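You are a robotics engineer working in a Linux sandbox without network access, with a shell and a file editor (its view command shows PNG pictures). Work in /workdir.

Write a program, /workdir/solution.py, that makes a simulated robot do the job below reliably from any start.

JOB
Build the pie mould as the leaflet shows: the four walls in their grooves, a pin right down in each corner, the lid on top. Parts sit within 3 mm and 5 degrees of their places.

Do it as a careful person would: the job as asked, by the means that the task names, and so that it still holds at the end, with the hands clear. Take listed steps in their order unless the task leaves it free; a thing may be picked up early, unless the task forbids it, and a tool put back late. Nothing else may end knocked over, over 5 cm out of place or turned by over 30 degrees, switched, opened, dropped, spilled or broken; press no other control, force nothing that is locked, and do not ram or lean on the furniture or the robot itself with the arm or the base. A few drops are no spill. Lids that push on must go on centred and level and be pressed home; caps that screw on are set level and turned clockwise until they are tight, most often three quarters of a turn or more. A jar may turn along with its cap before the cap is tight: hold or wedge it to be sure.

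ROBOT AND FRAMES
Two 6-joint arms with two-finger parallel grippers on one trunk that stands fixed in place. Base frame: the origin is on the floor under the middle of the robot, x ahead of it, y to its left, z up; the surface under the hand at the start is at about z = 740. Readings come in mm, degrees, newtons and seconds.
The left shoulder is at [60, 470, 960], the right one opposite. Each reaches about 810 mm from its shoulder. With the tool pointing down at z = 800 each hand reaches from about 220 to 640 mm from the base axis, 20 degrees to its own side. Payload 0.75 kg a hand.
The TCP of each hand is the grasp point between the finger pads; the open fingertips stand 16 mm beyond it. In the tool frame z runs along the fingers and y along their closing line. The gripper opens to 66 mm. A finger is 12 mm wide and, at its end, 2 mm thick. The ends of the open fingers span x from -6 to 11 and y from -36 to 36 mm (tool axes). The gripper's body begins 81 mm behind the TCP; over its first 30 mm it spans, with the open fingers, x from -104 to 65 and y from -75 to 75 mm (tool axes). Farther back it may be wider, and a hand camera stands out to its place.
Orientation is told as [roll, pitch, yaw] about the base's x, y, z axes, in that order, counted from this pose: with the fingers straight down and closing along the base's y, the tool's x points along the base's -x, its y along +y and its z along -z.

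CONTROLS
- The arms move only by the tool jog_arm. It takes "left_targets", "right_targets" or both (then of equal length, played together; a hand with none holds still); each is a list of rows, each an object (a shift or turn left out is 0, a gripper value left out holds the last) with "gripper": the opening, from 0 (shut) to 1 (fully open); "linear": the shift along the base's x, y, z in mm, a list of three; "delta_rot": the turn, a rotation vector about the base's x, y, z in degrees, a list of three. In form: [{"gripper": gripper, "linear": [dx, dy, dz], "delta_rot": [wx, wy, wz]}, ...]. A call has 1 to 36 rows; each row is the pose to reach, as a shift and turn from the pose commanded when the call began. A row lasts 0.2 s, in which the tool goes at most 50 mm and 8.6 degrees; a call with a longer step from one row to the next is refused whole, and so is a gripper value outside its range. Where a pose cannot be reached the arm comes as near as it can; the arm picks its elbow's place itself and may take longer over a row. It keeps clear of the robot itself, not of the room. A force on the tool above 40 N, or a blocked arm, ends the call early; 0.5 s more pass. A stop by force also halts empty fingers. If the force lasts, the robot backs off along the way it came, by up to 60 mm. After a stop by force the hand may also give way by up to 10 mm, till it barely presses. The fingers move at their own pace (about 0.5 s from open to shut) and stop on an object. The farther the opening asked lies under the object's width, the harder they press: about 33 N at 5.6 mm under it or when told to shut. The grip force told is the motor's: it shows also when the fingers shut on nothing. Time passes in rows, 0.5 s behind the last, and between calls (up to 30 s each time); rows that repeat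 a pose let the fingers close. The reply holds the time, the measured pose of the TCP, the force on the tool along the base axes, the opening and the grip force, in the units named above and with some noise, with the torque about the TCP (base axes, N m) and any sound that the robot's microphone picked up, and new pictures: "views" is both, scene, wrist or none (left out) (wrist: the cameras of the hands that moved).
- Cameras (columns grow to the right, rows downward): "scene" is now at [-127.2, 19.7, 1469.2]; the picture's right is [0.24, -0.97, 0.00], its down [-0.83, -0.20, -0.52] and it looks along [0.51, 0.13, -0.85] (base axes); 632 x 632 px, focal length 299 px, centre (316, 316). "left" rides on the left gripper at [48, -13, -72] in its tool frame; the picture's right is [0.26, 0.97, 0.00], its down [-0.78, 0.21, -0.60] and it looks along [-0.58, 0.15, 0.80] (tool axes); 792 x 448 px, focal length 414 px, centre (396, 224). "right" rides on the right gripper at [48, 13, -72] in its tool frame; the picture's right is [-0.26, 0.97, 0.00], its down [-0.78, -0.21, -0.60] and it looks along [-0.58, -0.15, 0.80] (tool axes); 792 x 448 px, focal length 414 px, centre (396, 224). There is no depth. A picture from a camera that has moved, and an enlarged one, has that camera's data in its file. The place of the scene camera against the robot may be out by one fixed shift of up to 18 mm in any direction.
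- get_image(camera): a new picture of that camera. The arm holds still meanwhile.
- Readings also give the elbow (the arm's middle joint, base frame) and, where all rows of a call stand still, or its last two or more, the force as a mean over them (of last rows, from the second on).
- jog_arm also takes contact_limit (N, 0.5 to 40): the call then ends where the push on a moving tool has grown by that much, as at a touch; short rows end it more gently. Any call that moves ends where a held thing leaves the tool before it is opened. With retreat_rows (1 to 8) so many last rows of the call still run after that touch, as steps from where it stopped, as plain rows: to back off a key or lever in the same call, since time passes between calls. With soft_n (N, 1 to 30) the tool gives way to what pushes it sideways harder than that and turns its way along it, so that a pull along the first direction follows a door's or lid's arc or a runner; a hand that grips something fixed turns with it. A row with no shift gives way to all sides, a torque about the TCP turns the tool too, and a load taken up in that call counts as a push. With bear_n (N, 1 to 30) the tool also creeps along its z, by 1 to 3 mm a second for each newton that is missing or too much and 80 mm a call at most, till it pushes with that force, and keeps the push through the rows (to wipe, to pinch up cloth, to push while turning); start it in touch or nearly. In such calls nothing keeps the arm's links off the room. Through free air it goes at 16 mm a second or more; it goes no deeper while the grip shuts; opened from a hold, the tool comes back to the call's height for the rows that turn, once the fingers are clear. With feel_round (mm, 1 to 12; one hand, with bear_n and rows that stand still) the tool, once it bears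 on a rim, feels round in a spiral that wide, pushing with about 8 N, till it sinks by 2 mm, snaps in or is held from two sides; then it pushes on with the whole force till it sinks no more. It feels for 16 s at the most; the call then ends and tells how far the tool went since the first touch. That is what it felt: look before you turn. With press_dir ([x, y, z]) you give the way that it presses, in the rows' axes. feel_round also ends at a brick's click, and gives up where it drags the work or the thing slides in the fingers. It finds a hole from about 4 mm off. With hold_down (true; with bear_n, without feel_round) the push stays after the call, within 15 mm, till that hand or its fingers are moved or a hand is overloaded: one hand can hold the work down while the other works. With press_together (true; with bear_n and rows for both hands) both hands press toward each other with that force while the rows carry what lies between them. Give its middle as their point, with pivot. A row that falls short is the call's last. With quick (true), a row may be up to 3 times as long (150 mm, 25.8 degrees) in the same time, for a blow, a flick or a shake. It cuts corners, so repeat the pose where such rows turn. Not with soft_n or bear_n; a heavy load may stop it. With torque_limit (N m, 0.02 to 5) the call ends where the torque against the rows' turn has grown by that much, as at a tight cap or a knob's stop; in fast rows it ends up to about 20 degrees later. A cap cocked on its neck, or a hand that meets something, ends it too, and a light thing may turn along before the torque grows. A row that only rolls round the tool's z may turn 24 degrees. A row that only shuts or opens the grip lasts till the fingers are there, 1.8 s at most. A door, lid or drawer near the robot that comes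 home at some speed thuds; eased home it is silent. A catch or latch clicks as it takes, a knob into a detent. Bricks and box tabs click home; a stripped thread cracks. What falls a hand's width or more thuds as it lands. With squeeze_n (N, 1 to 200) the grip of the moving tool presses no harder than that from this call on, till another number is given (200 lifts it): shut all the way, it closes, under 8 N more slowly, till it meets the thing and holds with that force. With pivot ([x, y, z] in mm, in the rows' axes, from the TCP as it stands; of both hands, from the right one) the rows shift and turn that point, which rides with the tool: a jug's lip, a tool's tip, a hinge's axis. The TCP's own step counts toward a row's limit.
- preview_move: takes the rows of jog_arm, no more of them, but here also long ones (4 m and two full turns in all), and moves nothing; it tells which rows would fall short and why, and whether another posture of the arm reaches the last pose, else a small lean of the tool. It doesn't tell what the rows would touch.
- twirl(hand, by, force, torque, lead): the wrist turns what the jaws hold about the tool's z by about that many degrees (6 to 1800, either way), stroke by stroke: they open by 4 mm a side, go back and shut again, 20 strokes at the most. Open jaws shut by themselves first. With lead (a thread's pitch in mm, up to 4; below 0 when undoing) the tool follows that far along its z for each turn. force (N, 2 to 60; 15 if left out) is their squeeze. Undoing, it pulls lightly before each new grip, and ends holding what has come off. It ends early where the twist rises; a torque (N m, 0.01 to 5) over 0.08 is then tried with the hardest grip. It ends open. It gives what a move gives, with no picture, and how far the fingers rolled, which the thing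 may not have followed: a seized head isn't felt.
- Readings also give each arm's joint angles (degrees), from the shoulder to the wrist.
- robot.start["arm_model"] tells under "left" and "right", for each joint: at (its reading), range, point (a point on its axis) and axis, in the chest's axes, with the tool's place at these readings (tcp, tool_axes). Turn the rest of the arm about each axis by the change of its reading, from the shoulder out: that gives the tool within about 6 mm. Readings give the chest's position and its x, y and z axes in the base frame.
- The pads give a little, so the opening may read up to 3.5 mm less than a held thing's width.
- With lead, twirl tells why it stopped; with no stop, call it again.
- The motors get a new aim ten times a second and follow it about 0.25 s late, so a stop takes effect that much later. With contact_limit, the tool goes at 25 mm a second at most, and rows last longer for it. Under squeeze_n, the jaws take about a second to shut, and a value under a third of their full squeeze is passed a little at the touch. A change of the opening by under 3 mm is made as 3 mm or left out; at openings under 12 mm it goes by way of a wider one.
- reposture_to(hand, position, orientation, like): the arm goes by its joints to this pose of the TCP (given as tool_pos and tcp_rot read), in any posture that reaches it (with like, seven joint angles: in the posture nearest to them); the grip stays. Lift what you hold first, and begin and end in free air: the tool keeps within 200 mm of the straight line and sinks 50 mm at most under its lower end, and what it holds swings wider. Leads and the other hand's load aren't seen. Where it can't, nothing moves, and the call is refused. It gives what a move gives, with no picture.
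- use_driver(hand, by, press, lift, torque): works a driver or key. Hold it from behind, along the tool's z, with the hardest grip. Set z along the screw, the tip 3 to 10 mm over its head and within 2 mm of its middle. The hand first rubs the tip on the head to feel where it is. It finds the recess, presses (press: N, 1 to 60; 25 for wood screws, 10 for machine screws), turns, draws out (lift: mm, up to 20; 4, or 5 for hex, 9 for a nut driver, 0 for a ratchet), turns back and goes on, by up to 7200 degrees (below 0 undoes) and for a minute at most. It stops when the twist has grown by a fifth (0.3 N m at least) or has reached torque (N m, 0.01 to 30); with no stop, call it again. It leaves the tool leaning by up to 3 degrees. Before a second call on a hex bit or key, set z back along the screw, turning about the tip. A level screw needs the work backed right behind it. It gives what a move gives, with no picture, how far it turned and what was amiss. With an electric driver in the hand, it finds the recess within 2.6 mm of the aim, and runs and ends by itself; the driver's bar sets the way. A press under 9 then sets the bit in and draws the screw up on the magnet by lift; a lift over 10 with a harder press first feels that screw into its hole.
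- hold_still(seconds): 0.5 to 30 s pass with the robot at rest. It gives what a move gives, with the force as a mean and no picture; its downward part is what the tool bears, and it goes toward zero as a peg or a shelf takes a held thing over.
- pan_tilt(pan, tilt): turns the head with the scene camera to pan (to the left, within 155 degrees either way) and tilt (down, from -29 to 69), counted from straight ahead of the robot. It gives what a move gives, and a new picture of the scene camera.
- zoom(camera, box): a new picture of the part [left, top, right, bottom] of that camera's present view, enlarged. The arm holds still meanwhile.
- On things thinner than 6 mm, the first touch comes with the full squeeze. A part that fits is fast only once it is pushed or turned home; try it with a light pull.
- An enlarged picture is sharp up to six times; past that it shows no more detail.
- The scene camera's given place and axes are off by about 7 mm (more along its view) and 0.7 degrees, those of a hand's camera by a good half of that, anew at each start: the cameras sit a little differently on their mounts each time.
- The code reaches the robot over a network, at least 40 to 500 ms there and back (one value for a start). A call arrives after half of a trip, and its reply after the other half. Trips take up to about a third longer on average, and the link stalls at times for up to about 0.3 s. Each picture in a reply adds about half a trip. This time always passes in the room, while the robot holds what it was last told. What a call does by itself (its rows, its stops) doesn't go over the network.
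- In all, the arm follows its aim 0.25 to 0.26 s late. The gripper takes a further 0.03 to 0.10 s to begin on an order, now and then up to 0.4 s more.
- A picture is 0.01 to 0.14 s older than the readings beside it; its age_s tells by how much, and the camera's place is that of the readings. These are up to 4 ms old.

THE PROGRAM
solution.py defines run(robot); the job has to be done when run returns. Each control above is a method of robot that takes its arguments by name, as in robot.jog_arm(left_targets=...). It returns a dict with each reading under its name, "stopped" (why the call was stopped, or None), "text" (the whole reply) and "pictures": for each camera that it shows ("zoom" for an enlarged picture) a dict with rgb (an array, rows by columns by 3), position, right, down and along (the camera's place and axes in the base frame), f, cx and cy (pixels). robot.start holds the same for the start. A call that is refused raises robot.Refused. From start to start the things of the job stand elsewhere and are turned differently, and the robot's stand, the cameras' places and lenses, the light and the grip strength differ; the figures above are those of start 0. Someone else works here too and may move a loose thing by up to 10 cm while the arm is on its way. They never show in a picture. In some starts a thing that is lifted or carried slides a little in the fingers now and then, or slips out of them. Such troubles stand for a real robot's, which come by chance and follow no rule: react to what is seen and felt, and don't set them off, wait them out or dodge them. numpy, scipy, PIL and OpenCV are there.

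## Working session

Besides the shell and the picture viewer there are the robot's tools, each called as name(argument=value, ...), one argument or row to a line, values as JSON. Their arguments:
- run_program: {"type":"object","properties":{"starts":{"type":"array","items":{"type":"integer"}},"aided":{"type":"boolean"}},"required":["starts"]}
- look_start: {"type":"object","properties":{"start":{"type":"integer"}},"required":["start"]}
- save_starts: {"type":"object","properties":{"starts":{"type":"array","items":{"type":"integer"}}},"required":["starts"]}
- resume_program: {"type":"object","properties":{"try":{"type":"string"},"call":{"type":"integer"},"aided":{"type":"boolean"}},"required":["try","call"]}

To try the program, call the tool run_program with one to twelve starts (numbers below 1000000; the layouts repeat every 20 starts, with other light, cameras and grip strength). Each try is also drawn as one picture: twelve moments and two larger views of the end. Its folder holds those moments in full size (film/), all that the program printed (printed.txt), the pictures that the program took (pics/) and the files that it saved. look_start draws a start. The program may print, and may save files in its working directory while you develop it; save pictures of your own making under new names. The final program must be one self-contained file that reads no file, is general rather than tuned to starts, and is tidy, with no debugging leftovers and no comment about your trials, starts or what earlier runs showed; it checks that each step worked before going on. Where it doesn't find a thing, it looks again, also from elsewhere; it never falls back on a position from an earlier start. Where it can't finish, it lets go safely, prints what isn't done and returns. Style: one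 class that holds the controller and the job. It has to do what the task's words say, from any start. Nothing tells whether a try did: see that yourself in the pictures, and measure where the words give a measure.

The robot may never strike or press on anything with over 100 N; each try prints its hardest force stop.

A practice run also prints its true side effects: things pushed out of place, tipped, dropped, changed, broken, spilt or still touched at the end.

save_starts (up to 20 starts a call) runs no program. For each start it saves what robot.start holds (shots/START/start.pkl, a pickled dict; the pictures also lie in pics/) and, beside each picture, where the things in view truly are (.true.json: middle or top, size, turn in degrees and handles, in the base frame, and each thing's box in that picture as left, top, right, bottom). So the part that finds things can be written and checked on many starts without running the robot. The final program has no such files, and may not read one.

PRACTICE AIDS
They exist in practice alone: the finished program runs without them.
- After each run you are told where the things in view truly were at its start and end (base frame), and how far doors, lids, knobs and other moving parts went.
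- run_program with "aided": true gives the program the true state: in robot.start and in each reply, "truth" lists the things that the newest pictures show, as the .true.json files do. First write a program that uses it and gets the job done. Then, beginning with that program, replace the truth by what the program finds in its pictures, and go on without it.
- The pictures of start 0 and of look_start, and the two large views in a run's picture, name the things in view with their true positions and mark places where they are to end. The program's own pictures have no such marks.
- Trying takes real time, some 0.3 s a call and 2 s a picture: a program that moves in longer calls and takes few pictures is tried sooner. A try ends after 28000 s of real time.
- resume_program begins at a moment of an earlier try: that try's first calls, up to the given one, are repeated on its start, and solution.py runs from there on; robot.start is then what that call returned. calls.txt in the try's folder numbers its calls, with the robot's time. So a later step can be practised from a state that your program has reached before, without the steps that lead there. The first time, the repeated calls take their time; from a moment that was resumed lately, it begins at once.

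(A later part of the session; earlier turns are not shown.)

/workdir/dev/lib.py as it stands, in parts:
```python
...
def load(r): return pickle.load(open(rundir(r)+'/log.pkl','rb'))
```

```bash
cd /workdir; cat dev/src/c_move.py
```

```text
    # ------------------------------------------------------------ moving

    def take_command(self, hand):
        """Sets the arm's command, which the rows count from, to where the arm is."""
        aim = self.q[hand] - sag(hand, self.q[hand])
        T = pose((60, -470 * HANDS[hand], 960)) @ links(hand, aim)[-1]
        angles = Rotation.from_matrix((T @ TOOL_DOWN)[:3, :3]).as_euler('xyz', degrees=True)
        self.aim[hand] = self.q[hand]
        self.read(self.robot.reposture_to(hand=hand, position=T[:3, 3].tolist(),
                                          orientation=angles.tolist(),
                                          like=np.insert(aim, 2, 0).tolist()))
        self.aim[hand] = aim

    def send(self, hand, aims, gap=None):
        """Plays joint commands, one a row."""
        steps = [self.aim[hand]]
        for aim in aims:
            while self.distance(hand, steps[-1], aim) > 43:
                steps.append(next(q for q in np.linspace(aim, steps[-1], 200)
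                                  if self.distance(hand, steps[-1], q) < 30))
            steps.append(aim)
        for chunk in np.array_split(steps[1:], 1 + (len(steps) - 2) // 36):
            origin = links(hand, self.aim[hand])[-1]
            rows = [{'linear': (T[:3, 3] - origin[:3, 3]).tolist(),
                     'delta_rot': turn_of(T @ inv(origin)).tolist(),
                     **({} if gap is None else {'gripper': gap / OPEN})}
                    for T in (links(hand, aim)[-1] for aim in chunk)]
            reply = self.robot.jog_arm(**{hand + '_targets': rows})
            self.aim[hand] = chunk[-1]
            self.read(reply)
            if reply['stopped'] or 'out of reach' in reply['text']:
                self.take_command(hand)
                raise RuntimeError(f'the {hand} arm fell short: {reply["stopped"] or "out of reach"}')

    @staticmethod
    def distance(hand, q_from, q_to):
        """The length of a step in mm, with a degree of turn counted as several."""
        step = inv(links(hand, q_from)[-1]) @ links(hand, q_to)[-1]
        return max(norm(step[:3, 3]), 5.2 * norm(turn_of(step)), 4 * np.abs(q_to - q_from).max())

    def drive(self, hand, path, free=True):
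        """Follows joint readings, one a row, leading each joint by its friction; then rests.

        How far a move through free air falls short or long corrects those leads.
        """
        lead, aims = self.lead[hand], []
        for last, q in zip([self.q[hand], *path], path):
            push = np.clip((q - last) / 0.01, -1, 1)
            rest = q - sag(hand, q) + lead.mean(0)
            aims.append(rest + push * (lead[1] - lead[0]) / 2)
        self.send(hand, aims + [aims[-1]] * 2 + [rest])
        if free:
            miss = np.clip(path[-1] - self.q[hand], -0.5, 0.5)
            lead += miss * (0.25 * np.abs(push) + 0.06 * np.outer((-1, 1), push))

    def rest(self, hand, gap=None, rows=1):
        """Takes the load off the joints where they are, and moves the fingers if asked."""
        self.send(hand, [self.q[hand] - sag(hand, self.q[hand]) + self.lead[hand].mean(0)] * rows, gap)

    def grip(self, hand, gap):
        if abs(gap - self.gap[hand]) > 1.5:
            self.rest(hand, gap, rows=5)

    def clear_view(self, hand):
        if not self.load(hand):
            self.grip(hand, OPEN)

    def slide(self, hand, T, speed=5.0, free=True):
        """Moves the tool in a straight line, at so many mm a row and slower at the end."""
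        start = self.frame(hand)
        length = max(norm(T[:3, 3] - start[:3, 3]), 3 * norm(turn_of(inv(start) @ T)), 1e-3)
        left = [length]
        while left[-1] > 0:
            left.append(max(0, left[-1] - min(speed, 0.7 + 0.3 * left[-1])))
        path = [self.solve(hand, blend(start, T, 1 - rest / length)) for rest in left[1:]]
        if any((q < LOWEST - 4).any() or (q > HIGHEST + 4).any() for q in path):
            raise RuntimeError(f'the {hand} arm does not reach')
        self.drive(hand, path, free)
        if T[2, 3] < start[2, 3] - 3 and self.frame(hand)[2, 3] > T[2, 3] + 9:
            raise RuntimeError(f'something is in the way of the {hand} hand')

    def settle(self, hand, T, point, tolerance=(1.1, 1.1, 3.5), free=True):
        """Brings a point that rides with the tool to where it is with the tool at T."""
        for _ in range(5):
            if norm(carry(self.frame(hand) - T, point) / tolerance) < 1:
                return
            self.slide(hand, T, free=free)

    def obstacles(self, hand, without=None, other_arm=True):
        things = [(ROOM, STILL), (KIT, STILL), (DECK, self.frame('stand'))]
        things += [(self.shape(part), self.frame(part)) for part in self.known(without)
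                   if self.holder(part) != hand]
        things += [(COLUMN, self.frame(side + ' base')) for side in HANDS]
        return things + (self.arm_bodies(OTHER[hand]) if other_arm else [])

    def room(self, hand, q, obstacles):
        """The clearance of the arm, and of what it holds, at these joint readings."""
        bodies = self.arm_bodies(hand, q)[:3]
        to_there = bodies[0][1] @ inv(self.frame(hand))
        bodies += [(self.shape(part), to_there @ self.frame(part)) for part in self.load(hand)]
        return min(clearance(*body, *thing) for body in bodies for thing in obstacles)

    def route(self, hand, goal):
        """Joint readings, one a row, along a clear way to the goal; slow where it is tight."""
        obstacles, ends = self.obstacles(hand), (tuple(self.q[hand]), tuple(goal))
        places = [self.tool_at(hand, q) for q in ends]
        rooms = [self.room(hand, q, obstacles) for q in ends]
        if rooms[1] < 0:
            raise RuntimeError(f'the {hand} hand has no room at its goal')

        @functools.lru_cache(None)
        def leg(a, b, margin):
            if any(q not in ends and strain(q) == np.inf for q in (a, b)):
                return None
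            coarse = np.linspace(a, b, 6)
            length = sum(self.distance(hand, *pair) for pair in zip(coarse, coarse[1:]))
            path = np.linspace(a, b, 2 + int(length / 14))
            speeds = np.zeros(len(path))
            for i in self.random.permutation(len(path)):
                room, at = self.room(hand, path[i], obstacles), self.tool_at(hand, path[i])
                allowed = [0.7 * near - 1 + margin / 70 * max(0, norm((at - end)[:3, 3]) - 35)
                           for near, end in zip(rooms, places)]
                if room < min(margin, *allowed):
                    return None
                speeds[i] = np.clip(0.7 * room, 6, 36)
            return path, speeds

        def ways():
            """Set detours from either end first, then two trees of random steps that grow together."""
            outs, homes = [[tuple((self.solve(hand, raised(T, up) @ pose((0, 0, -back))) if up or back
                                   else np.array(q)) - (0, swing / 11, 0, 0, 0, 0))
                            for up, back, swing in DETOURS] for q, T in zip(ends, places)]
            for margin in (22, 10):
                for i, k in sorted(np.ndindex(len(outs), len(homes)),
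                                   key=lambda pair: np.sum(DETOURS[pair[0]] + DETOURS[pair[1]])):
                    yield (ends[0], outs[i], homes[k], ends[1]), margin
            trees = [[(end, q) for q in stops if leg(end, q, 10)] for end, stops in zip(ends, (outs, homes))]
            for i in range(800 * all(trees)):
                mine, theirs = trees[i % 2], trees[1 - i % 2]
                branch = mine[self.random.integers(len(mine))]
                step = np.subtract(theirs[0][0], branch[-1]) * (self.random.random(6) < 0.3)
                q = tuple(branch[-1] + step + self.random.normal(0, (10, 8, 10, 20, 15, 30)))
                if leg(branch[-1], q, 10):
                    mine.append((*branch, q))
                    other = min(theirs, key=lambda other: norm(np.subtract(other[-1], q)))
                    yield (mine[-1] + other[::-1])[::1 - i % 2 * 2], 10

        for stops, margin in ways():
            legs = [(a, b, margin) for a, b in zip(stops, stops[1:]) if a != b]
            if all(leg(*piece) for piece in legs[::-1][:1] + legs):
                return [q for piece in legs for q in self.paced(hand, *leg(*piece))]
        raise RuntimeError(f'the {hand} arm has no clear way')

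    def paced(self, hand, path, speeds):
        """The path in steps of about those speeds, with a gentle start and end."""
        along = np.cumsum([0] + [self.distance(hand, a, b) for a, b in zip(path, path[1:])])
        marks = [0]
        while len(marks) < 2 or marks[-1] < along[-1]:
            done = marks[-1]
            marks.append(done + min(np.interp(done, along, speeds), 8 + 0.7 * done,
                                    2 + 0.5 * (along[-1] - done)))
        return np.transpose([np.interp(marks[1:], along, column) for column in np.transpose(path)])

    def travel(self, hand, T):
        goal = self.solve(hand, T)
        if strain(goal) == np.inf:
            raise RuntimeError(f'the {hand} arm does not reach')
        self.drive(hand, self.route(hand, goal))

    def calibrate(self, hand):
        """Learns the errors of the hand's camera mount and joints from its own pictures."""
        self.grip(hand, OPEN)
        side, visited = HANDS[hand], []
        for distance in (340, 280, 240, 220):
            here, options = self.q[hand], []
            for target, heading, tilt in itertools.product(
                    ((-90, -200 * side, 20), (-10, 0, 10), (-70, 170 * side, 20)),
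                    range(0, 360, 30), (-55, -30, -5, 15)):
                T = viewpoint(hand, target, distance, heading, tilt)
                self.q[hand] = self.solve(hand, T)
                J = self.motion(hand + ' joints', self.x)
                J = np.r_[J[:3] + np.cross(J[3:].T, T[:3, 3]).T, J[3:] / RAD] / DRIFT[:, None]
                gain = np.linalg.slogdet(np.eye(6) + J @ self.P @ J.T)[1]
                if all(norm(self.q[hand] - q) > 40 for q in visited):
                    options.append((strain(self.q[hand]) / 3 - gain + norm(self.q[hand] - here) / 200, T))
            self.q[hand] = here
            obstacles = self.obstacles(hand)
            _, choice = cheapest(options, lambda T: np.where(
                self.room(hand, self.solve(hand, T), obstacles) > distance / 5, 0, np.inf))
            if choice:
                self.travel(hand, choice[0])
            visited.append(self.q[hand])
            view = self.take(hand)
            self.fit([view], [hand], need=1.2, most=1500)
            self.fit([view], self.landmarks())
```

```bash
cd /workdir; sed -n 1,270p dev/src/d_job.py
```

```text
    # ------------------------------------------------------------ planning

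    def effort(self, hand, *tools):
        """The cost of the postures for these tool poses, of which the first counts most."""
        costs = [strain(self.solve(hand, T)) for T in tools]
        return (costs[0] + np.max(costs, 0)) / 2

    def crowding(self, hand, T, gap, obstacles, touch=0):
        """The cost of how near the hand is to things with the tool at T."""
        fingers, *rest = [min(clearance(*body, *thing) for thing in obstacles)
                          for body in self.arm_bodies(hand, self.solve(hand, T), gap)[:3]]
        if fingers + touch < 0 or min(rest) < 2:
            return np.inf
        return 1 / (fingers + touch + 1) + 20 / min(rest)

    def outward(self, part):
        """A short wall comes in from outside, between the round knuckles, which guide it."""
        side = np.sign(PARTS[part].seat[1, 3]) if PARTS[part].kind == 'short' else 0
        return side * self.frame('base')[:3, 1]

    def seatings(self, hand, part, grasp, seat):
        """Ways (cost, pose of the part, last pose of the tool) to set a part on its seat.

        A long wall beyond the reach of an upright grip goes in leaning toward the arm and is
        pushed upright between the loosened fingers.
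        """
        kind = PARTS[part].kind
        toward = np.sign(carry(inv(seat), self.frame(hand + ' base')[:3, 3])[0])
        hover = pose((RISE[kind] + 20) * UP + 18 * self.outward(part))
        for lean in (0, 6, 9, 12, 15, 18) if kind == 'long' else (0,):
            goal, last = seat @ spin(1, toward * lean), seat @ grasp
            cost = self.effort(hand, goal @ grasp, hover @ goal @ grasp)
            if lean and cost < np.inf:
                pad = carry(grasp, PAD)
                last = seat @ pose(pad - (2 * toward, 0, 0), (0, toward * (lean + 7), 0)) @ pose(-pad) @ grasp
                cost += 3 + lean / 3 + self.effort(hand, last) / 2
            if cost < np.inf:
                yield cost, goal, last

    def access(self, hand, part, grasp, things):
        """The cost of how tight the way to a grip on a part at rest is."""
        at, cost = self.frame(part), 0
        T, things = at @ grasp.T, things + [(self.shape(part), at)]
        for back in (0, 15, 35):
            if cost < np.inf:
                cost = max(cost, self.crowding(hand, pose(back * way_out(T, False)) @ T, grasp.gap,
                                               things, touch=(6 - grasp.depth) / 2))
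        return cost

    def plan(self, part):
        """The next legs of a part's way: one hand's to the seat, or two in relay by a station."""
        kind, at, holder = PARTS[part].kind, self.frame(part), self.holder(part)
        things = {hand: self.obstacles(hand, part, other_arm=False) for hand in HANDS}
        families, starts = {}, []
        for grasp in grasps(kind):
            families.setdefault(grasp.family, []).append(grasp)
        if holder:
            T, width = inv(at) @ self.frame(holder), max(3, round(self.gap[holder]))
            families[holder] = [grasp_at((0, 0, 0), spin(2, turn) @ T @ pose(PAD), width, 0, family=holder)
                                for turn in TURNS[kind]]
            starts = [(0, holder, families[holder][0])]
        for hand in () if holder else HANDS:
            tools = at @ np.array([grasp.T for grasp in grasps(kind)])
            whim = min(self.tries[part] - 1, 3) * self.random.random(len(tools))
            starts += [(cost + grasp.cost, hand, grasp) for cost, grasp in zip(
                whim + self.effort(hand, tools, raised(tools, 50)), grasps(kind)) if cost < np.inf]

        def start(hand, grasp):
            return 0 if holder else self.access(hand, part, grasp, things[hand])

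        @functools.lru_cache(None)
        def finish(hand, family):
            """The cost of the best way to the seat with such a grip, and the tool's pose there."""
            ways = [(cost, grasp, goal) for grasp in (families[family] if family else ())
                    for cost, goal, _ in self.seatings(hand, part, grasp.T, self.seat(part))]
            cost, best = cheapest(ways, lambda grasp, goal: self.crowding(
                hand, goal @ grasp.T, grasp.gap, things[hand] + [(MODELS[kind], goal)]))
            return cost, best and best[1] @ best[0].T

        def whole_way(hand, grasp):
            cost = finish(hand, grasp.family)[0]
            return cost + start(hand, grasp) if cost < np.inf else cost

        cost, direct = cheapest(starts, whole_way)
        if cost > 18:
            starts = [(a + start(hand, grasp), hand, grasp) for a, hand, grasp in starts]
            onward = {hand: 25 + min(30, *(finish(OTHER[hand], family)[0] for family in families))
                      for hand in HANDS}
            ends = [(grasp.cost + min(finish(hand, grasp.family)[0], onward[hand] if grasp.spare else np.inf),
                     hand, grasp) for hand in HANDS for grasp in grasps(kind)]
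            legs = self.relay(part, starts, ends, things, cost)
            if legs:
                return legs
        if not direct:
            raise RuntimeError(f'no hand can bring the {part} to its place')
        hand, grasp = direct
        return [Record(hand=hand, grasp=grasp, tools=[at @ grasp.T, finish(hand, grasp.family)[1]])]

    def relay(self, part, starts, ends, things, limit):
        """The best two legs from one of the starts to one of the ends, if there are cheap enough."""
        kind, pairs = PARTS[part].kind, []
        fees, stations = map(np.array, zip(*self.stations(part)))
        for giver, taker in itertools.product(HANDS, repeat=2):
            seconds = [(b, grasp) for b, hand, grasp in ends if hand == taker and b < limit]
            if not seconds or giver == taker and kind != 'lid':
                continue
            costs = np.array([b + fees + self.effort(taker, stations @ grasp.T) / 2
                              for b, grasp in seconds], np.float32)
            backs = np.array([grasp.back for _, grasp in seconds])
            for a, hand, first in starts:
                if hand == giver and a < limit:
                    totals = costs + (a + self.effort(giver, stations @ first.T) / 2).astype(np.float32)
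                    apart = (norm(backs - first.back, axis=1) > 125) | (kind == 'lid')
                    pairs += [(totals[i, k], giver, first, taker, seconds[i][1], stations[k])
                              for i, k in enumerate(totals.argmin(1)) if apart[i] and totals[i, k] < limit]

        def meeting(giver, first, taker, second, station):
            apart = np.inf if kind == 'lid' else min(
                clearance(mine, first.T, theirs, second.T)
                for mine in (finger_model(first.width), palm_model(giver))
                for theirs in (finger_model(second.width), palm_model(taker)))
            if apart < 7:
                return np.inf
            return 30 / apart + sum(self.crowding(hand, station @ grasp.T, grasp.gap, things[hand])
                                    for hand, grasp in ((giver, first), (taker, second)))

        _, best = cheapest(pairs, meeting, patience=300)
        if best:
            giver, first, taker, second, station = best
            return [Record(hand=giver, grasp=first, station=station,
                           tools=[self.frame(part) @ first.T, station @ first.T]),
                    Record(hand=taker, grasp=second)]

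    def stations(self, part):
        """Poses (fee, pose) at which a part can change hands: the lid on the board, others aloft."""
        shape = self.shape(part)
        if part == 'lid':
            things = self.obstacles('left', part, other_arm=False)[1:]
            places = [pose((x, y, 0), (0, 0, turn)) for x in range(-150, 80, 20)
                      for y in range(-260, 261, 40) for turn in range(0, 360, 30)]
            return [(0, T) for T in places
                    if np.all(np.abs(carry(T, shape.corners)[:, :2] + (31, 0)) < (175, 350))
                    and all(clearance(shape, raised(T, 1), *thing) > 0.9
                            and clearance(LID_MARGIN, T, *thing) > 0 for thing in things)]
        x, y = (self.frame('left base') + self.frame('right base'))[:2, 3] / 2
        return [(abs(aside) / 100 + tilt / 80 + max(0, -110 - x - ahead) / 15,
                 pose((x + ahead, y + aside, 166 + tilt / 2), (0, 0, turn))
                 @ spin(1, tilt) @ spin(2, roll) @ pose(-shape.centre))
                for ahead in (230, 300, 370, 430) for aside in (-60, 0, 60) for turn in range(0, 360, 30)
                for tilt in (0, 40, 80) for roll in (range(0, 360, 45) if tilt else (0,))]

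    def watch(self, hand, part=None, tools=()):
        """Parks a hand where its camera sees the mould, clear of the other at these tool poses."""
        worker = OTHER[hand]
        postures = [self.solve(worker, raised(T, height)) for T in tools for height in (0, 70)]
        halfway = [(self.q[worker] + q) / 2 for q in postures[1:2]]
        busy = [body for q in halfway + postures for body in self.arm_bodies(worker, q)]
        target, options = self.frame('base')[:3, 3] + 50 * UP, []
        for distance, aside, tilt in itertools.product(
                (300, 370, 440, 520, 620), range(-60, 61, 15), (-15, 0, 10, 20)):
            T = viewpoint(hand, target, distance, 90 * HANDS[hand] + aside, tilt)
            q = self.solve(hand, T)
            options.append((strain(q) / 2 + distance / 100 + (aside / 35) ** 2 + abs(tilt - 15) / 15
                            + min(1, norm(q - self.q[hand]) / 10), T))
        things = self.obstacles(hand, other_arm=False)

        def surcharge(T):
            q = self.solve(hand, T)
            room = min(self.room(hand, q, things), 2 * self.room(hand, q, self.arm_bodies(worker)))
            apart = self.room(hand, q, busy) if busy else 200
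            if room < 30 or apart < 35:
                return np.inf
            if not part:
                return 150 / apart
            corners, eye = self.shape(part).corners, (T @ MOUNTS[hand])[:3, 3]
            foot = carry(raised(self.seat(part), RISE[PARTS[part].kind]), corners[corners[:, 2] < 20])
            return 150 / apart + 4 * screened(busy[-8:-4], eye, foot).mean()

        _, choice = cheapest(options, surcharge)
        if not choice:
            raise RuntimeError(f'the {hand} hand finds no place to watch from')
        if norm(self.solve(hand, choice[0]) - self.q[hand]) > 4:
            self.travel(hand, choice[0])
        self.clear_view(hand)

    # ------------------------------------------------------------ handling a part

    def reach(self, hand, part, grasp):
        """Looks at a part from close by and brings the open fingers round it."""
        aloft, planned = self.holder(part), self.frame(part)

        def tool(back):
            T = self.frame(part) @ grasp.T
            return pose(back * way_out(T, aloft)) @ T

        self.grip(hand, OPEN)
        obstacles = self.obstacles(hand)
        stand_off = next((back for back in (45, 65, 90)
                          if self.room(hand, self.solve(hand, tool(back)), obstacles) > 8), 120)
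        self.travel(hand, tool(stand_off))
        if not self.locate(part):
            self.travel(hand, tool(stand_off - 15) @ pose((0, 0, -70)))
            self.require(part)
            self.travel(hand, tool(stand_off))
        if np.abs(carry(planned - self.frame(part), self.shape(part).corners)).max() > 14:
            raise RuntimeError(f'the {part} has moved')
        if self.seated(part):
            raise RuntimeError(f'the {part} is in its place after all')
        self.grip(hand, grasp.gap)
        self.slide(hand, tool(25), 8)
        shallow = grasp.depth < 6 and not aloft
        self.slide(hand, tool(-shallow), free=not shallow)
        self.settle(hand, tool(-shallow), PAD, (1.6, 1.6, 0.8 * grasp.depth), free=not shallow)

    def pick(self, hand, part, grasp):
        """Takes a part from where it rests, or from the other hand."""
        giver = self.holder(part)
        self.reach(hand, part, grasp)
        self.grip(hand, 0)
        if not max(EMPTY, grasp.width - 8) < self.gap[hand] < grasp.width + 5:
            self.grip(hand, grasp.gap)
            raise RuntimeError(f'the fingers missed the {part}')
        centred = inv(self.frame(hand)) @ self.frame(part)
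        centred[1, 3] -= carry(centred @ grasp.T, PAD)[1]
        self.attach(part, hand, (1, 0.4, 1, 2, 1, 1), self.frame(hand) @ centred)
        if giver:
            self.grip(giver, self.gap[giver] + 20)
            self.slide(giver, self.frame(giver) @ pose((0, 0, -50)), 10)
        else:
            self.slide(hand, raised(self.frame(hand), 30), 7, free=False)
            self.back_off(hand)

    def fetch(self, part):
        """Gets a part into the hand that can set it in."""
        for _ in range(4):
            first, *second = self.plan(part)
            self.watch(OTHER[first.hand], None if second else part, first.tools)
            if not self.holder(part):
                self.pick(first.hand, part, first.grasp)
            if not second:
                return
            if part == 'lid':
                self.insert(part, first.station)
                self.require(part)
            else:
                self.require(part)
                self.travel(first.hand, first.station @ inv(self.frame(part)) @ self.frame(first.hand))
                self.require(part)
                self.pick(second[0].hand, part, second[0].grasp)
        raise RuntimeError(f'the {part} only goes from hand to hand')

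    def mouth(self, part):
        """How far the hole for a pin lies off its place, as the short wall stands now."""
        wall = part.split()[1] + ' short wall'
        self.locate(wall)
        holes = carry(self.frame(wall), [(0, -40, 72), (0, 40, 72)]) - self.seat(part)[:3, 3]
        return min(holes * (1, 1, 0), key=norm)

    def way_round(self, part, last):
        """Tool poses that take a small part round the open mould, not over it, toward the last."""
        hand, base, side = self.holder(part), self.frame('base'), np.sign(PARTS[part].seat[1, 3])
        load, things = carry(inv(self.frame(hand)), self.middle(part)), self.obstacles(hand, other_arm=False)
        x, y, _ = carry(inv(base), self.middle(part))

        def corner(alongs, shares):
            for along, share, height in itertools.product(alongs, shares, (10, 60)):
                T = self.tool_at(hand, self.q[hand] + share * (self.solve(hand, last) - self.q[hand]))
                T = pose([*(carry(base, (-105, along * side, 0)) - carry(T, load))[:2], height]) @ T
                if self.effort(hand, T) < 8 and self.room(hand, self.solve(hand, T), things) > 20:
```

```bash
cd /workdir; sed -n 270,520p dev/src/d_job.py; cat dev/src/z_run.py
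```

```text
                if self.effort(hand, T) < 8 and self.room(hand, self.solve(hand, T), things) > 20:
                    return [T]
            return []

        return ((corner((-90, -50), (0.3, 0)) if x > -90 and y * side < 0 else [])
                + (corner((115, 80, 40), (0.7, 1)) if side and y * side < 90 else []))

    def insert(self, part, seat):
        """Lines a held part up over a seat, lowers it, and lets go."""
        hand, kind = self.holder(part), PARTS[part].kind
        things, rise, out = self.obstacles(hand, part, other_arm=False), RISE[kind], self.outward(part)
        grasp = inv(self.frame(part)) @ self.frame(hand)
        _, choice = cheapest(
            [way for turn in TURNS[kind] for way in self.seatings(hand, part, grasp, seat @ spin(2, turn))],
            lambda goal, _: self.crowding(hand, raised(goal, 3) @ grasp, self.gap[hand] + 12, things))
        if not choice:
            raise RuntimeError(f'the {part} cannot be set in with this grip')
        goal, last = choice

        def tool(height, shift=0):
            return pose(height * UP + shift) @ goal @ inv(self.frame(part)) @ self.frame(hand)

        def line_up(height, shift=0, free=True):
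            foot = (inv(self.frame(hand)) @ self.frame(part))[:3, 3]
            self.settle(hand, tool(height, shift), foot, free=free)

        stops = self.way_round(part, tool(rise + 22)) if self.tries[part] < 6 else []
        self.watch(OTHER[hand], part, stops + [tool(0)])
        mouth = self.mouth(part) if kind == 'pin' else np.zeros(3)
        for T in stops + [tool(rise + 22, mouth + 18 * out)]:
            self.travel(hand, T)
        self.require(part)
        if out.any():
            line_up(rise + 10, 10 * out)
        for _ in range(4):
            line_up(rise + 8, mouth)
            self.require(part)
            if norm((self.frame(part) - pose(mouth) @ goal)[:2, 3]) < 1.4:
                break
        self.slide(hand, tool(rise - 6, mouth), 2, free=False)
        for height in (rise - 12, 19, -2) if kind == 'pin' else (-2,):
            self.slide(hand, tool(height, mouth * (norm(mouth) < 2)), 3, free=False)
        if kind == 'lid':
            line_up(0, free=False)
        self.rest(hand)
        down = tool(0)
        self.attach(part, 'base', *((STIR['grooved'], goal) if kind in WALLS else [(1,) * 6]))
        self.grip(hand, self.gap[hand] + 12)
        if norm(turn_of(inv(goal) @ seat)[:2]) > 1:
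            self.slide(hand, last, 1.5, free=False)
            self.attach(part, 'base', STIR['grooved'], seat)
        self.withdraw(hand, down, out)

    def withdraw(self, hand, down, lean):
        """Lifts the loosened fingers off; first one of them stands a wall up that leans that way."""
        for nudge in (5, 3) if lean.any() else ():
            self.slide(hand, pose(-nudge * lean) @ down, 1.5)
        self.slide(hand, raised(self.frame(hand), 35), 6)

    def straighten(self, part):
        """Stands up a wall that leans in its groove."""
        kind, at = PARTS[part].kind, self.frame(part)
        seat = min((self.seat(part) @ spin(2, turn) for turn in TURNS[kind]), key=lambda T: norm(T - at))
        things = {hand: self.obstacles(hand, part, other_arm=False) for hand in HANDS}
        _, choice = cheapest(
            [(grasp.cost + self.effort(hand, seat @ grasp.T, raised(at @ grasp.T, 45)), hand, grasp)
             for hand in HANDS for grasp in grasps(kind) if grasp.family],
            lambda hand, grasp: self.access(hand, part, grasp, things[hand])
            + self.crowding(hand, seat @ grasp.T, 24, things[hand]))
        if not choice:
            raise RuntimeError(f'no hand reaches the leaning {part}')
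        hand, grasp = choice
        self.watch(OTHER[hand], part, [seat @ grasp.T])
        self.reach(hand, part, grasp)
        self.grip(hand, 14)
        self.withdraw(hand, seat @ grasp.T, seat[:3, 0] * np.sign(seat[:3, 0] @ at[:3, 2]))
        self.attach(part, 'base', STIR['grooved'], seat)

    def set_down(self, part):
        """Lowers a held part, as it is, onto a free spot of the board and lets go."""
        hand, middle = self.holder(part), self.middle(part)
        bodies = self.arm_bodies(hand)[:2] + [(self.shape(part), self.frame(part))]
        lowest = min(carry(T, shape.corners)[:, 2].min() for shape, T in bodies)
        tools = [pose((x - middle[0], y - middle[1], 30 - lowest)) @ self.frame(hand)
                 for x in range(-140, 81, 40) for y in range(-280, 281, 40)]
        obstacles = self.obstacles(hand)
        _, choice = cheapest(
            [(self.effort(hand, T, raised(T, -30)) + norm(T - self.frame(hand)) / 200, T) for T in tools],
            lambda T: 300 / max(1e-9, self.room(hand, self.solve(hand, T), obstacles) - 15))
        if not choice:
            raise RuntimeError(f'there is no place to put the {part} down')
        self.travel(hand, choice[0])
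        self.slide(hand, raised(choice[0], -30), 4, free=False)
        self.attach(part, 'kit', (1,) * 6)
        self.lost.add(part)
        self.grip(hand, self.gap[hand] + 20)
        self.slide(hand, pose(50 * way_out(choice[0], False)) @ self.frame(hand), 7)

    # ------------------------------------------------------------ setbacks

    def back_off(self, hand, least=0):
        """Draws a hand up, or else back, till it and what it holds are free of things."""
        for step in range(5):
            obstacles, here = self.obstacles(hand), self.frame(hand)
            if step >= least and self.room(hand, self.q[hand], obstacles) > 4:
                return
            ways = [raised(here, 25), here @ pose((0, 0, -25))]
            if self.room(hand, self.q[hand], self.arm_bodies(OTHER[hand])) < 15:
                ways.reverse()
            self.slide(hand, min(ways, key=lambda T: self.effort(hand, T) == np.inf), 7, free=False)

    def recover(self, part):
        """After a setback: notes whether the part has left the fingers, and frees both hands."""
        for hand in HANDS:
            self.rest(hand)
        holder = self.holder(part)
        if not holder or self.gap[holder] < EMPTY:
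            self.attach(part, 'kit', (1,) * 6, self.last_sure.pop(part, None))
            self.lost.add(part)
        for hand in sorted(HANDS, key=lambda hand: hand == holder):
            self.back_off(hand, least=2 * (hand == holder and part in self.lost))

    def search(self, part):
        """Looks for a lost part with the head and a hand, from one place after another."""
        target = self.middle(part) * (1, 1, 0)
        near, far = sorted(HANDS, key=lambda hand: norm(self.frame(hand + ' base')[:3, 3] - target))
        for hand, distance, reach in ((near, 300, 110), (near, 380, 220), (far, 420, 330)):
            self.watch(OTHER[hand])
            obstacles, scene = self.obstacles(hand), self.frame('scene camera')[:3, 3]

            def surcharge(T):
                q = self.solve(hand, T)
                if self.room(hand, q, obstacles) < 50:
                    return np.inf
                ground = target + 60 * np.array(list(itertools.product((-1, 0, 1), (-1, 0, 1), (0,))))
                return 5 * screened(self.arm_bodies(hand, q), scene, ground).mean()

            places = [viewpoint(hand, target, distance, heading, tilt)
                      for heading in range(0, 360, 20) for tilt in (-50, -35, -20, 0, 15)]
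            _, choice = cheapest([(self.effort(hand, T) + 4 * (T @ MOUNTS[hand])[2, 2]
                                   + self.random.random(), T) for T in places], surcharge)
            if choice:
                self.travel(hand, choice[0])
                self.clear_view(hand)
            views = [self.take('scene', target, max(0.7, reach / 250)), self.take(hand)]
            for view in views:
                self.fit([view], self.landmarks())
            self.scan(views, part, reach)
            if part not in self.lost:
                return self.review([other for other in self.known(part) if not self.fast(other)], views)
        raise RuntimeError(f'the {part} is not to be found')

    # ------------------------------------------------------------ the job

    def misfit(self, part, height):
        """How far a part's point at that height is from its place, sideways and up; its tilt and skew."""
        off = inv(self.seat(part)) @ self.frame(part)
        miss = carry(off, height * UP) - height * UP
        if part in self.lost or self.holder(part):
            return np.full(4, np.inf)
        return np.array([norm(miss[:2]), abs(miss[2]), np.arccos(min(1, off[2, 2])) / RAD,
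                         abs(off[0, 1]) / RAD])

    def seated(self, part):
        """Whether the part was in its place when it was last seen."""
        height, limits = {'pin': (70, (3, 2, 6, np.inf)), 'lid': (20, (2.3, 2, 3, 3))}.get(
            PARTS[part].kind, (36, (2.8, 3, 4, 3)))
        return all(self.misfit(part, height) < limits)

    def grooved(self, part):
        """Whether the part is a wall that stands in its groove, upright or not."""
        return PARTS[part].kind in WALLS and all(self.misfit(part, 0) < (4, 4, 15, 4))

    def fast(self, part):
        """Whether the part is a pin that is right down, or a wall that such a pin holds."""
        return any(self.seated(pin) and part.split()[0] in pin.split() and (part == pin or self.grooved(part))
                   for pin in PARTS if PARTS[pin].kind == 'pin')

    def next_part(self):
        """A lost part, or one in hand, or else the next in the leaflet; like parts may swap turns."""
        wanting = [part for part in PARTS if not self.seated(part) and not (
            self.grooved(part) and (self.fast(part) or self.nudges[part] >= 3))]
        return min(wanting, default=None, key=lambda part: (
            part not in self.lost, not self.holder(part),
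            PARTS[part].kind != PARTS[wanting[0]].kind, self.tries[part] // 7))

    def work_on(self, part):
        if part in self.lost:
            return self.search(part)
        if self.holder(part) and self.tries[part] % 5 == 0:
            return self.set_down(part)
        if self.grooved(part):
            self.nudges[part] += 1
            self.straighten(part)
        else:
            self.fetch(part)
            self.insert(part, self.seat(part))
        self.require(part)
        loose = [wall for wall in self.known(part) if self.grooved(wall) and not self.fast(wall)]
        self.review(['base', *loose], self.look('base', 0.55))

    def assemble(self):
        self.find_kit()
        for hand in HANDS:
            self.take_command(hand)
        for hand in HANDS:
            self.watch(OTHER[hand])
            self.calibrate(hand)
        upset = None
        while upset or self.next_part():
            part = upset or self.next_part()
            self.tries[part] += 1
            if self.tries[part] > 24:
                raise RuntimeError(f'the {part} will not go into its place')
            try:
                if upset:
                    upset = None
                    self.recover(part)
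                else:
                    self.work_on(part)
            except (RuntimeError, self.robot.Refused) as setback:
                print(f'Setback: {setback}.')
                upset = part

    def clear_hands(self):
        """Puts down what is still held and parks both hands away from the mould."""
        for part in filter(self.holder, PARTS):
            self.set_down(part)
        for hand in self.aim:
            self.back_off(hand)
            self.watch(hand)

    def build(self):
        for stage in (self.assemble, self.clear_hands):
            try:
                stage()
            except Exception as failure:
                print(f'Stopped: {failure}.')
        undone = [part for part in PARTS if not self.seated(part)]
        print('Not in place: ' + ', '.join(undone) + '.' if undone else 'The mould is built.')


def run(robot):
    MouldBuilder(robot).build()
```

```bash
cd /workdir; ls runs | tail -30; cat dev/t_cases.py; cat dev/mkcases.py
```

```text
018_start65
018_start68
018_start69
018_start70
018_start72
018_start76
019_start80
019_start81
019_start82
019_start83
019_start84
019_start86
019_start87
019_start89
019_start90
019_start91
019_start95
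019_start98
020_start100
020_start101
020_start102
020_start103
020_start104
020_start106
020_start107
020_start108
020_start109
020_start110
020_start112
020_start117
from rep import *
cases=[c for c in pickle.load(open('cases.pkl','rb')) if c['k']<=2]
k,m=int(sys.argv[1]),int(sys.argv[2]); sel=sys.argv[3:] 
cases=[c for c in cases if not sel or any(s in c['run']+':'+c['part'] for s in sel)]
R=None
for c in cases[k::m]:
    if R is None or os.path.basename(R.dir)!=c['run']: R=Run(c['run'])
    b,v2,f=R.fit(c['i']+1); b.fit(v2,f['names']); views=[R.view(*R.L['fits'][c['i']]['views'][0])]+v2
    b.debug=[]; b.sighted=[]; b.last_sure={}; part=c['part']; t=time.time()
    b.scan(views,part,110)
    err=norm(b.middle(part)-c['truth'][0])
    print(c['run'],c['k'],part,c['truth'],'LOST' if part in b.lost else ('ok' if err<5 else 'WRONG')+f' {err:.1f}',f'{time.time()-t:.0f}s',[(*d[:5],round(norm(d[5]-c['truth'][0]))) for d in sorted(b.debug,key=lambda d:-d[0])[:4]].__repr__().replace('np.float64',''),flush=True)
"""collects the search pictures of runs with their truth -> cases.pkl"""
from rep import *
import re
NAMES={'long': 'long mould wall', 'short': 'short mould wall', 'pin': 'corner pin', 'lid': 'wooden mould lid','base':'mould base'}
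cases=[]
for d in sorted(sum((glob.glob(f'/workdir/runs/{p}_*') for p in sys.argv[1:]),[])):
    r=os.path.basename(d); L=load(r); F=L['fits']; log={e['n']:e for e in L['log']}; count={}
    for i,f in enumerate(F[:-1]):
        st=f['state']
        if st['lost'] and f['names'][0]=='kit' and f['views'][0][0]=='scene' and F[i+1]['names'][0]=='kit' and F[i+1]['views'][0][1]==f['views'][0][1]+1 and log[f['views'][0][1]+1]['name']=='get_image':
            part=sorted(st['lost'])[0]; key=part; count[key]=count.get(key,0)+1
            if count[key]>4: continue
            b=MouldBuilder.__new__(MouldBuilder); vars(b).update(st)
            things={}
            for n in (f['views'][0][1],f['views'][0][1]+1):
                t=log[n]['reply']['truth']; t=t['things'] if isinstance(t,dict) else t
                for x in t: things[(x['name'],tuple(np.round(np.array(x['centre'])/5)))]=x
            for e in L['log']:
                t=e['reply'].get('truth') or []; t=t['things'] if isinstance(t,dict) else t
                base=[x for x in t if x['name']=='mould base']
                if base: origin=np.r_[base[0]['centre'][:2],752]; break
            kind=PARTS[part].kind
            same=[x for x in things.values() if x['name']==NAMES[kind] and all(norm(x['centre']-origin-b.middle(p))>9 for p in b.known() if PARTS[p].kind==kind)]
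            truth=(same[0]['centre']-origin,same[0]['tilt']) if same else None
            cases.append(dict(run=r,i=i,part=part,truth=truth,k=count[key])); print(r,i,part,count[key],'last',b.middle(part),'true',truth)
pickle.dump(cases,open('cases.pkl','wb'))
```

View /workdir/start0/pics/000_scene.png

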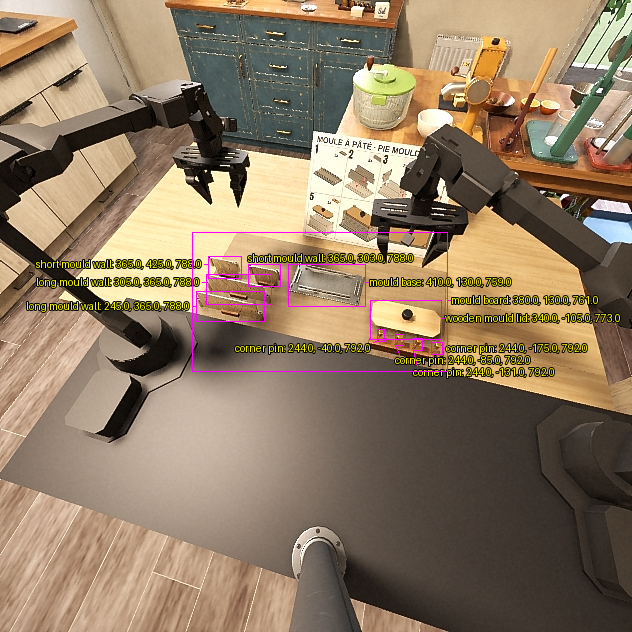

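```bash
cd /workdir/dev; cat rep.py lib.py sub.py; python3 - <<'E'
import pickle
c=pickle.load(open('cases.pkl','rb')); print(len(c)); print(sorted(set(x['run'] for x in c)))
E
cat src/y_dbg.py
```

```text
"""offline access to the fits of a run"""
from lib import *
import json
from PIL import Image
from vis0 import sheet
class Run:
    def __init__(s,r):
        s.dir=rundir(r); s.L=load(r); s.pics={}
        files=sorted(f for f in glob.glob(s.dir+'/pics/*.png') if '/000_' not in f); k=0
        for e in s.L['log']:
            for c,p in e['reply']['pictures'].items():
                s.pics[e['n']]=(files[k] if k<len(files) else None,p); k+=1
    def view(s,camera,n):
        f,p=s.pics[n]; rgb=np.array(Image.open(f).convert('RGB')); v=make_view(camera,dict(p,rgb=rgb)); v.rgb=rgb; v.n=n; return v
    def builder(s,state,cls=None):
        cls=cls or MouldBuilder; b=cls.__new__(cls); vars(b).update(pickle.loads(pickle.dumps(state)),lenses=s.L['lenses']); return b
    def fit(s,i,cls=None):
        f=s.L['fits'][i]; return s.builder(f['state'],cls),[s.view(*v) for v in f['views']],f
def wire(b,v,bodies,im=None,colour=(0,255,255)):
    im=v.rgb.copy() if im is None else im
    for shape,T in bodies:
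        M=inv(b.frame(v.camera+' camera'))@T
        pts,_=spread_along(v,carry(M,outline(shape,inv(M)[:3,3])),3,0)
        for u in pixels(v,pts)-.5: cv2.circle(im,(int(u[0]*16),int(u[1]*16)),6,colour,-1,cv2.LINE_AA,4)
    return im
import pickle,glob,os,sys,time
_src=''.join(open('/workdir/dev/src/'+f).read() for f in ('a_geo.py','b_est.py','c_move.py','d_job.py'))
_k='                best = max(best, (score, T)'; _src=_src.replace(_k,'                self.debug.append((round(score), 0 if seen_in else 25, round(result.quality, 2), result.count, round(gap), carry(T, self.shape(part).centre)))\n'+_k)
open('/tmp/all.py','w').write(_src)
exec(compile(_src,'/tmp/all.py','exec'))
np.set_printoptions(suppress=True,linewidth=220,precision=2)
def rundir(r): return sorted(glob.glob(f'/workdir/runs/{r}*'))[0]
def load(r): return pickle.load(open(rundir(r)+'/log.pkl','rb'))
def sub(p,*pairs):
    p='/workdir/dev/'+p; s=open(p).read()
    for a,b in pairs:
        assert s.count(a)==1,(a,s.count(a)); s=s.replace(a,b)
    open(p,'w').write(s)
44
['016_start40', '016_start43', '016_start44', '016_start46', '016_start48', '016_start49', '016_start50', '016_start51', '016_start52', '016_start57', '018_start65', '018_start68', '018_start70', '018_start72']


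# ================================================================ development harness
import pickle, time, traceback, base64, zlib
np.set_printoptions(suppress=True, linewidth=220, precision=1)
LOG = open('trace.txt', 'w')
cv2.setNumThreads(1)


class Tap:
    def __init__(s, robot):
        s.r, s.start, s.Refused, s.log, s.n, s.clock, s.truth = robot, robot.start, robot.Refused, [], FIRST_CALL, 0, []
        s.owner = None

    def __getattr__(s, name):
        def call(**kw):
            reply = getattr(s.r, name)(**kw)
            s.n += 1
            s.clock = reply.get('clock', s.clock)
            if reply.get('truth'):
                s.truth = reply['truth']
            slim = {k: v for k, v in reply.items() if k not in ('pictures',)}
            slim['pictures'] = {c: {k: v for k, v in p.items() if k != 'rgb'} for c, p in reply.get('pictures', {}).items()}
            s.log.append(dict(n=s.n, name=name, kw=kw, reply=slim))
            if s.clock > LIMIT and not getattr(s, 'over', 0):
                s.over = 1
                raise TimeoutError('harness limit')
            if reply.get('stopped'):
                print(f'[{s.n}] STOPPED', reply['stopped'])
            return reply
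        return call


TRUE_NAMES = {'long': 'long mould wall', 'short': 'short mould wall', 'pin': 'corner pin', 'lid': 'wooden mould lid', 'base': 'mould base'}
CENTRE_Z = {'long': 36, 'short': 36, 'pin': 40, 'lid': 21, 'base': 7}
_make_view = make_view


def make_view(camera, picture):
    view = _make_view(camera, picture)
    view.rgb = picture['rgb']
    return view


class Debug(MouldBuilder):
    depth = 0

    def say(s, *a):
        print(f'[{s.robot.n} {s.robot.clock:.0f}s]' + ' ' * s.depth, *a, flush=True, file=LOG)

    def state(s):
        return pickle.loads(pickle.dumps({k: v for k, v in vars(s).items() if k not in ('robot', 'lenses', 'snaps', 'depth', 'results', 'moves', 'fits') and not callable(v)}))

    def versus(s, part):
        things = s.robot.truth['things'] if isinstance(s.robot.truth, dict) else s.robot.truth
        base = [t for t in things if t['name'] == 'mould base']
        if base:
            s.origin = np.r_[base[0]['centre'][:2], 752]
        kind = PARTS[part].kind
        T = s.frame(part)
        mine = carry(T, (0, 0, CENTRE_Z[kind]))
        tilt = np.degrees(np.arccos(np.clip(T[2, 2], -1, 1)))
        sd = np.sqrt(np.diag(s.spread_of(part, mine)))
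        text = f'at {T[:3, 3]} turn {turn_of(T @ inv(PARTS[part].seat)) if kind != "pin" else np.degrees(T[:2, 2])} sd {sd}'
        same = [t for t in things if t['name'] == TRUE_NAMES[kind]]
        if same and hasattr(s, 'origin'):
            t = min(same, key=lambda t: norm(t['centre'] - s.origin - mine))
            text += f' | err {mine - (t["centre"] - s.origin)} tilt {tilt:.1f}/{t["tilt"]} yaw {t["yaw"]}'
        return text

    def spread_of(s, name, point):
        J = s.motion(name, s.x)
        J = J[:3] + np.cross(J[3:].T, point).T
        return J @ s.P @ J.T

    def refine(s, *a, **k):
        r = super().refine(*a, **k)
        s.results.append(r)
        return r

    def take(s, *a, **k):
        view = super().take(*a, **k)
        view.n = s.robot.n
        return view

    def fit(s, views, names, *a, **k):
        s.results, before, t0 = [], s.state(), time.process_time()
        good = super().fit(views, names, *a, **k)
        best = max(s.results, key=lambda r: r.merit)
        s.fits.append(dict(state=before, views=[(v.camera, getattr(v, 'n', s.robot.n)) for v in views], names=names, a=a, k=k, good=good))
        dx = getattr(best, 'x', before['x']) - before['x']
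        surprise = dx @ np.linalg.solve(before['P'] + 1e-8 * np.eye(len(dx)), dx)
        s.say(f'fit#{len(s.fits) - 1}', [v.camera + str(getattr(v, 'n', '')) for v in views], names[0], len(names), 'OK' if good else 'BAD',
              f'q {best.quality:.2f} n {best.count} m {best.merit:.0f} chi {surprise:.0f} others {sorted({round(max(r.merit, -999)) for r in s.results})[::-1][1:3]} {time.process_time() - t0:.1f}s',
              s.versus(names[0]) if names[0] in PARTS else '')
        if OVERLAYS:
            for v in views:
                im = v.rgb.copy()
                for x, colour in ((before['x'], (255, 0, 255)), (getattr(best, 'x', s.x), (0, 255, 255) if good else (255, 255, 0))):
                    for u in s.samples(v, names, x, step=7 if colour[1] == 0 else 4).spots - .5:
                        cv2.circle(im, (int(u[0] * 16), int(u[1] * 16)), 8, colour, -1, cv2.LINE_AA, 4)
                cv2.putText(im, f'fit{len(s.fits) - 1} {v.camera}{getattr(v, "n", "")} {names[0]}', (3, 14), 0, .5, (0, 255, 0))
                cv2.imwrite(f'ov_{len(s.fits) - 1:03d}_{v.camera}.jpg', im[..., ::-1], [cv2.IMWRITE_JPEG_QUALITY, 88])
        return good

    def drive(s, hand, path, *a, **k):
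        for part in s.load(hand):
            if part == 'far long wall' and s.base_shift is not None:
                s.attach('base', 'kit', (0.3, 0.3, 0, 0, 0, 0.1), pose(s.base_shift) @ s.frame('base'))
                print('INJECTED base error', s.base_shift)
                s.base_shift = None
            if part in s.drops:
                s.drops[part] -= len(path)
                if s.drops[part] <= 0:
                    super().drive(hand, path[:max(1, len(path) + s.drops.pop(part))], free=False)
                    s.rest(hand, s.gap[hand] + 14, rows=3)
                    s.rest(hand, 0, rows=5)
                    raise RuntimeError(f'INJECTED drop of the {part} at {s.middle(part)}')
        q0, lead = s.q[hand].copy(), s.lead[hand].copy()
        result = super().drive(hand, path, *a, **k)
        miss = (s.frame(hand) - s.tool_at(hand, path[-1]))[:3, 3]
        s.moves.append(dict(n=s.robot.n, hand=hand, q0=q0, path=np.array(path), q=s.q[hand].copy(), lead=lead, a=a, k=k, aim=s.aim[hand].copy(),
                            held=[p for p in PARTS if s.holder(p) == hand]))
        if VERBOSE:
            s.say(f'drive {hand} rows {len(path)} {a} at {carry(s.frame(hand), PAD)} miss {miss} dq', np.array2string(s.q[hand] - path[-1], precision=2))
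        return result


def traced(name):
    def method(s, *a, **k):
        s.say(name, *[x for x in a if isinstance(x, (str, int, float))])
        if name in SNAP:
            s.snaps[s.robot.n] = (name, [x for x in a if isinstance(x, str)], s.state())
        s.depth += 1
        try:
            result = getattr(super(Debug, s), name)(*a, **k)
        except Exception as error:
            s.say(name, 'raised', repr(error))
            if not isinstance(error, RuntimeError):
                s.say(traceback.format_exc()[-900:])
            raise
        finally:
            s.depth -= 1
        if name == 'grip':
            s.say(' gap', s.gap[a[0]])
        return result
    return method


for _name in TRACE:
    if hasattr(MouldBuilder, _name):
        setattr(Debug, _name, traced(_name))


def run(robot):
    tap = Tap(robot)
    if RESUME:
        state, lenses = pickle.loads(zlib.decompress(base64.b85decode(RESUME)))
        b = Debug.__new__(Debug)
        vars(b).update(state, robot=tap, lenses=lenses)
    else:
        b = Debug(tap)
    b.snaps, b.moves, b.fits, b.results = {}, [], [], []
    if not RESUME:
        rng = np.random.default_rng(int(1000 * np.abs(robot.start['left_tool_pos']).sum()))
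        names = list(PARTS)
        b.drops = {names[rng.integers(lo, hi)]: int(rng.integers(6, 80)) for lo, hi, p in DROPS if rng.random() < p}
        b.base_shift = np.r_[rng.uniform(-50, 0), rng.uniform(-70, 70), 0] if DROPS and rng.random() < 0.3 else None
    try:
        exec(SCRIPT, {**globals(), 'b': b})
    except Exception:
        print(traceback.format_exc()[-700:])
        for camera in ('scene', 'left', 'right'):
            b.take(camera)
        b.take('scene', (-40, 0, 0), 1.2)
    finally:
        lenses = {c: Record(camera=c, f=l.f, centre=l.centre, size=l.size) for c, l in b.lenses.items()}
        with open('log.pkl', 'wb') as f:
            pickle.dump(dict(log=tap.log, snaps=b.snaps, moves=b.moves, fits=b.fits, lenses=lenses, end=b.state()), f)
        LOG.close()
        print('cpu', time.process_time())
```

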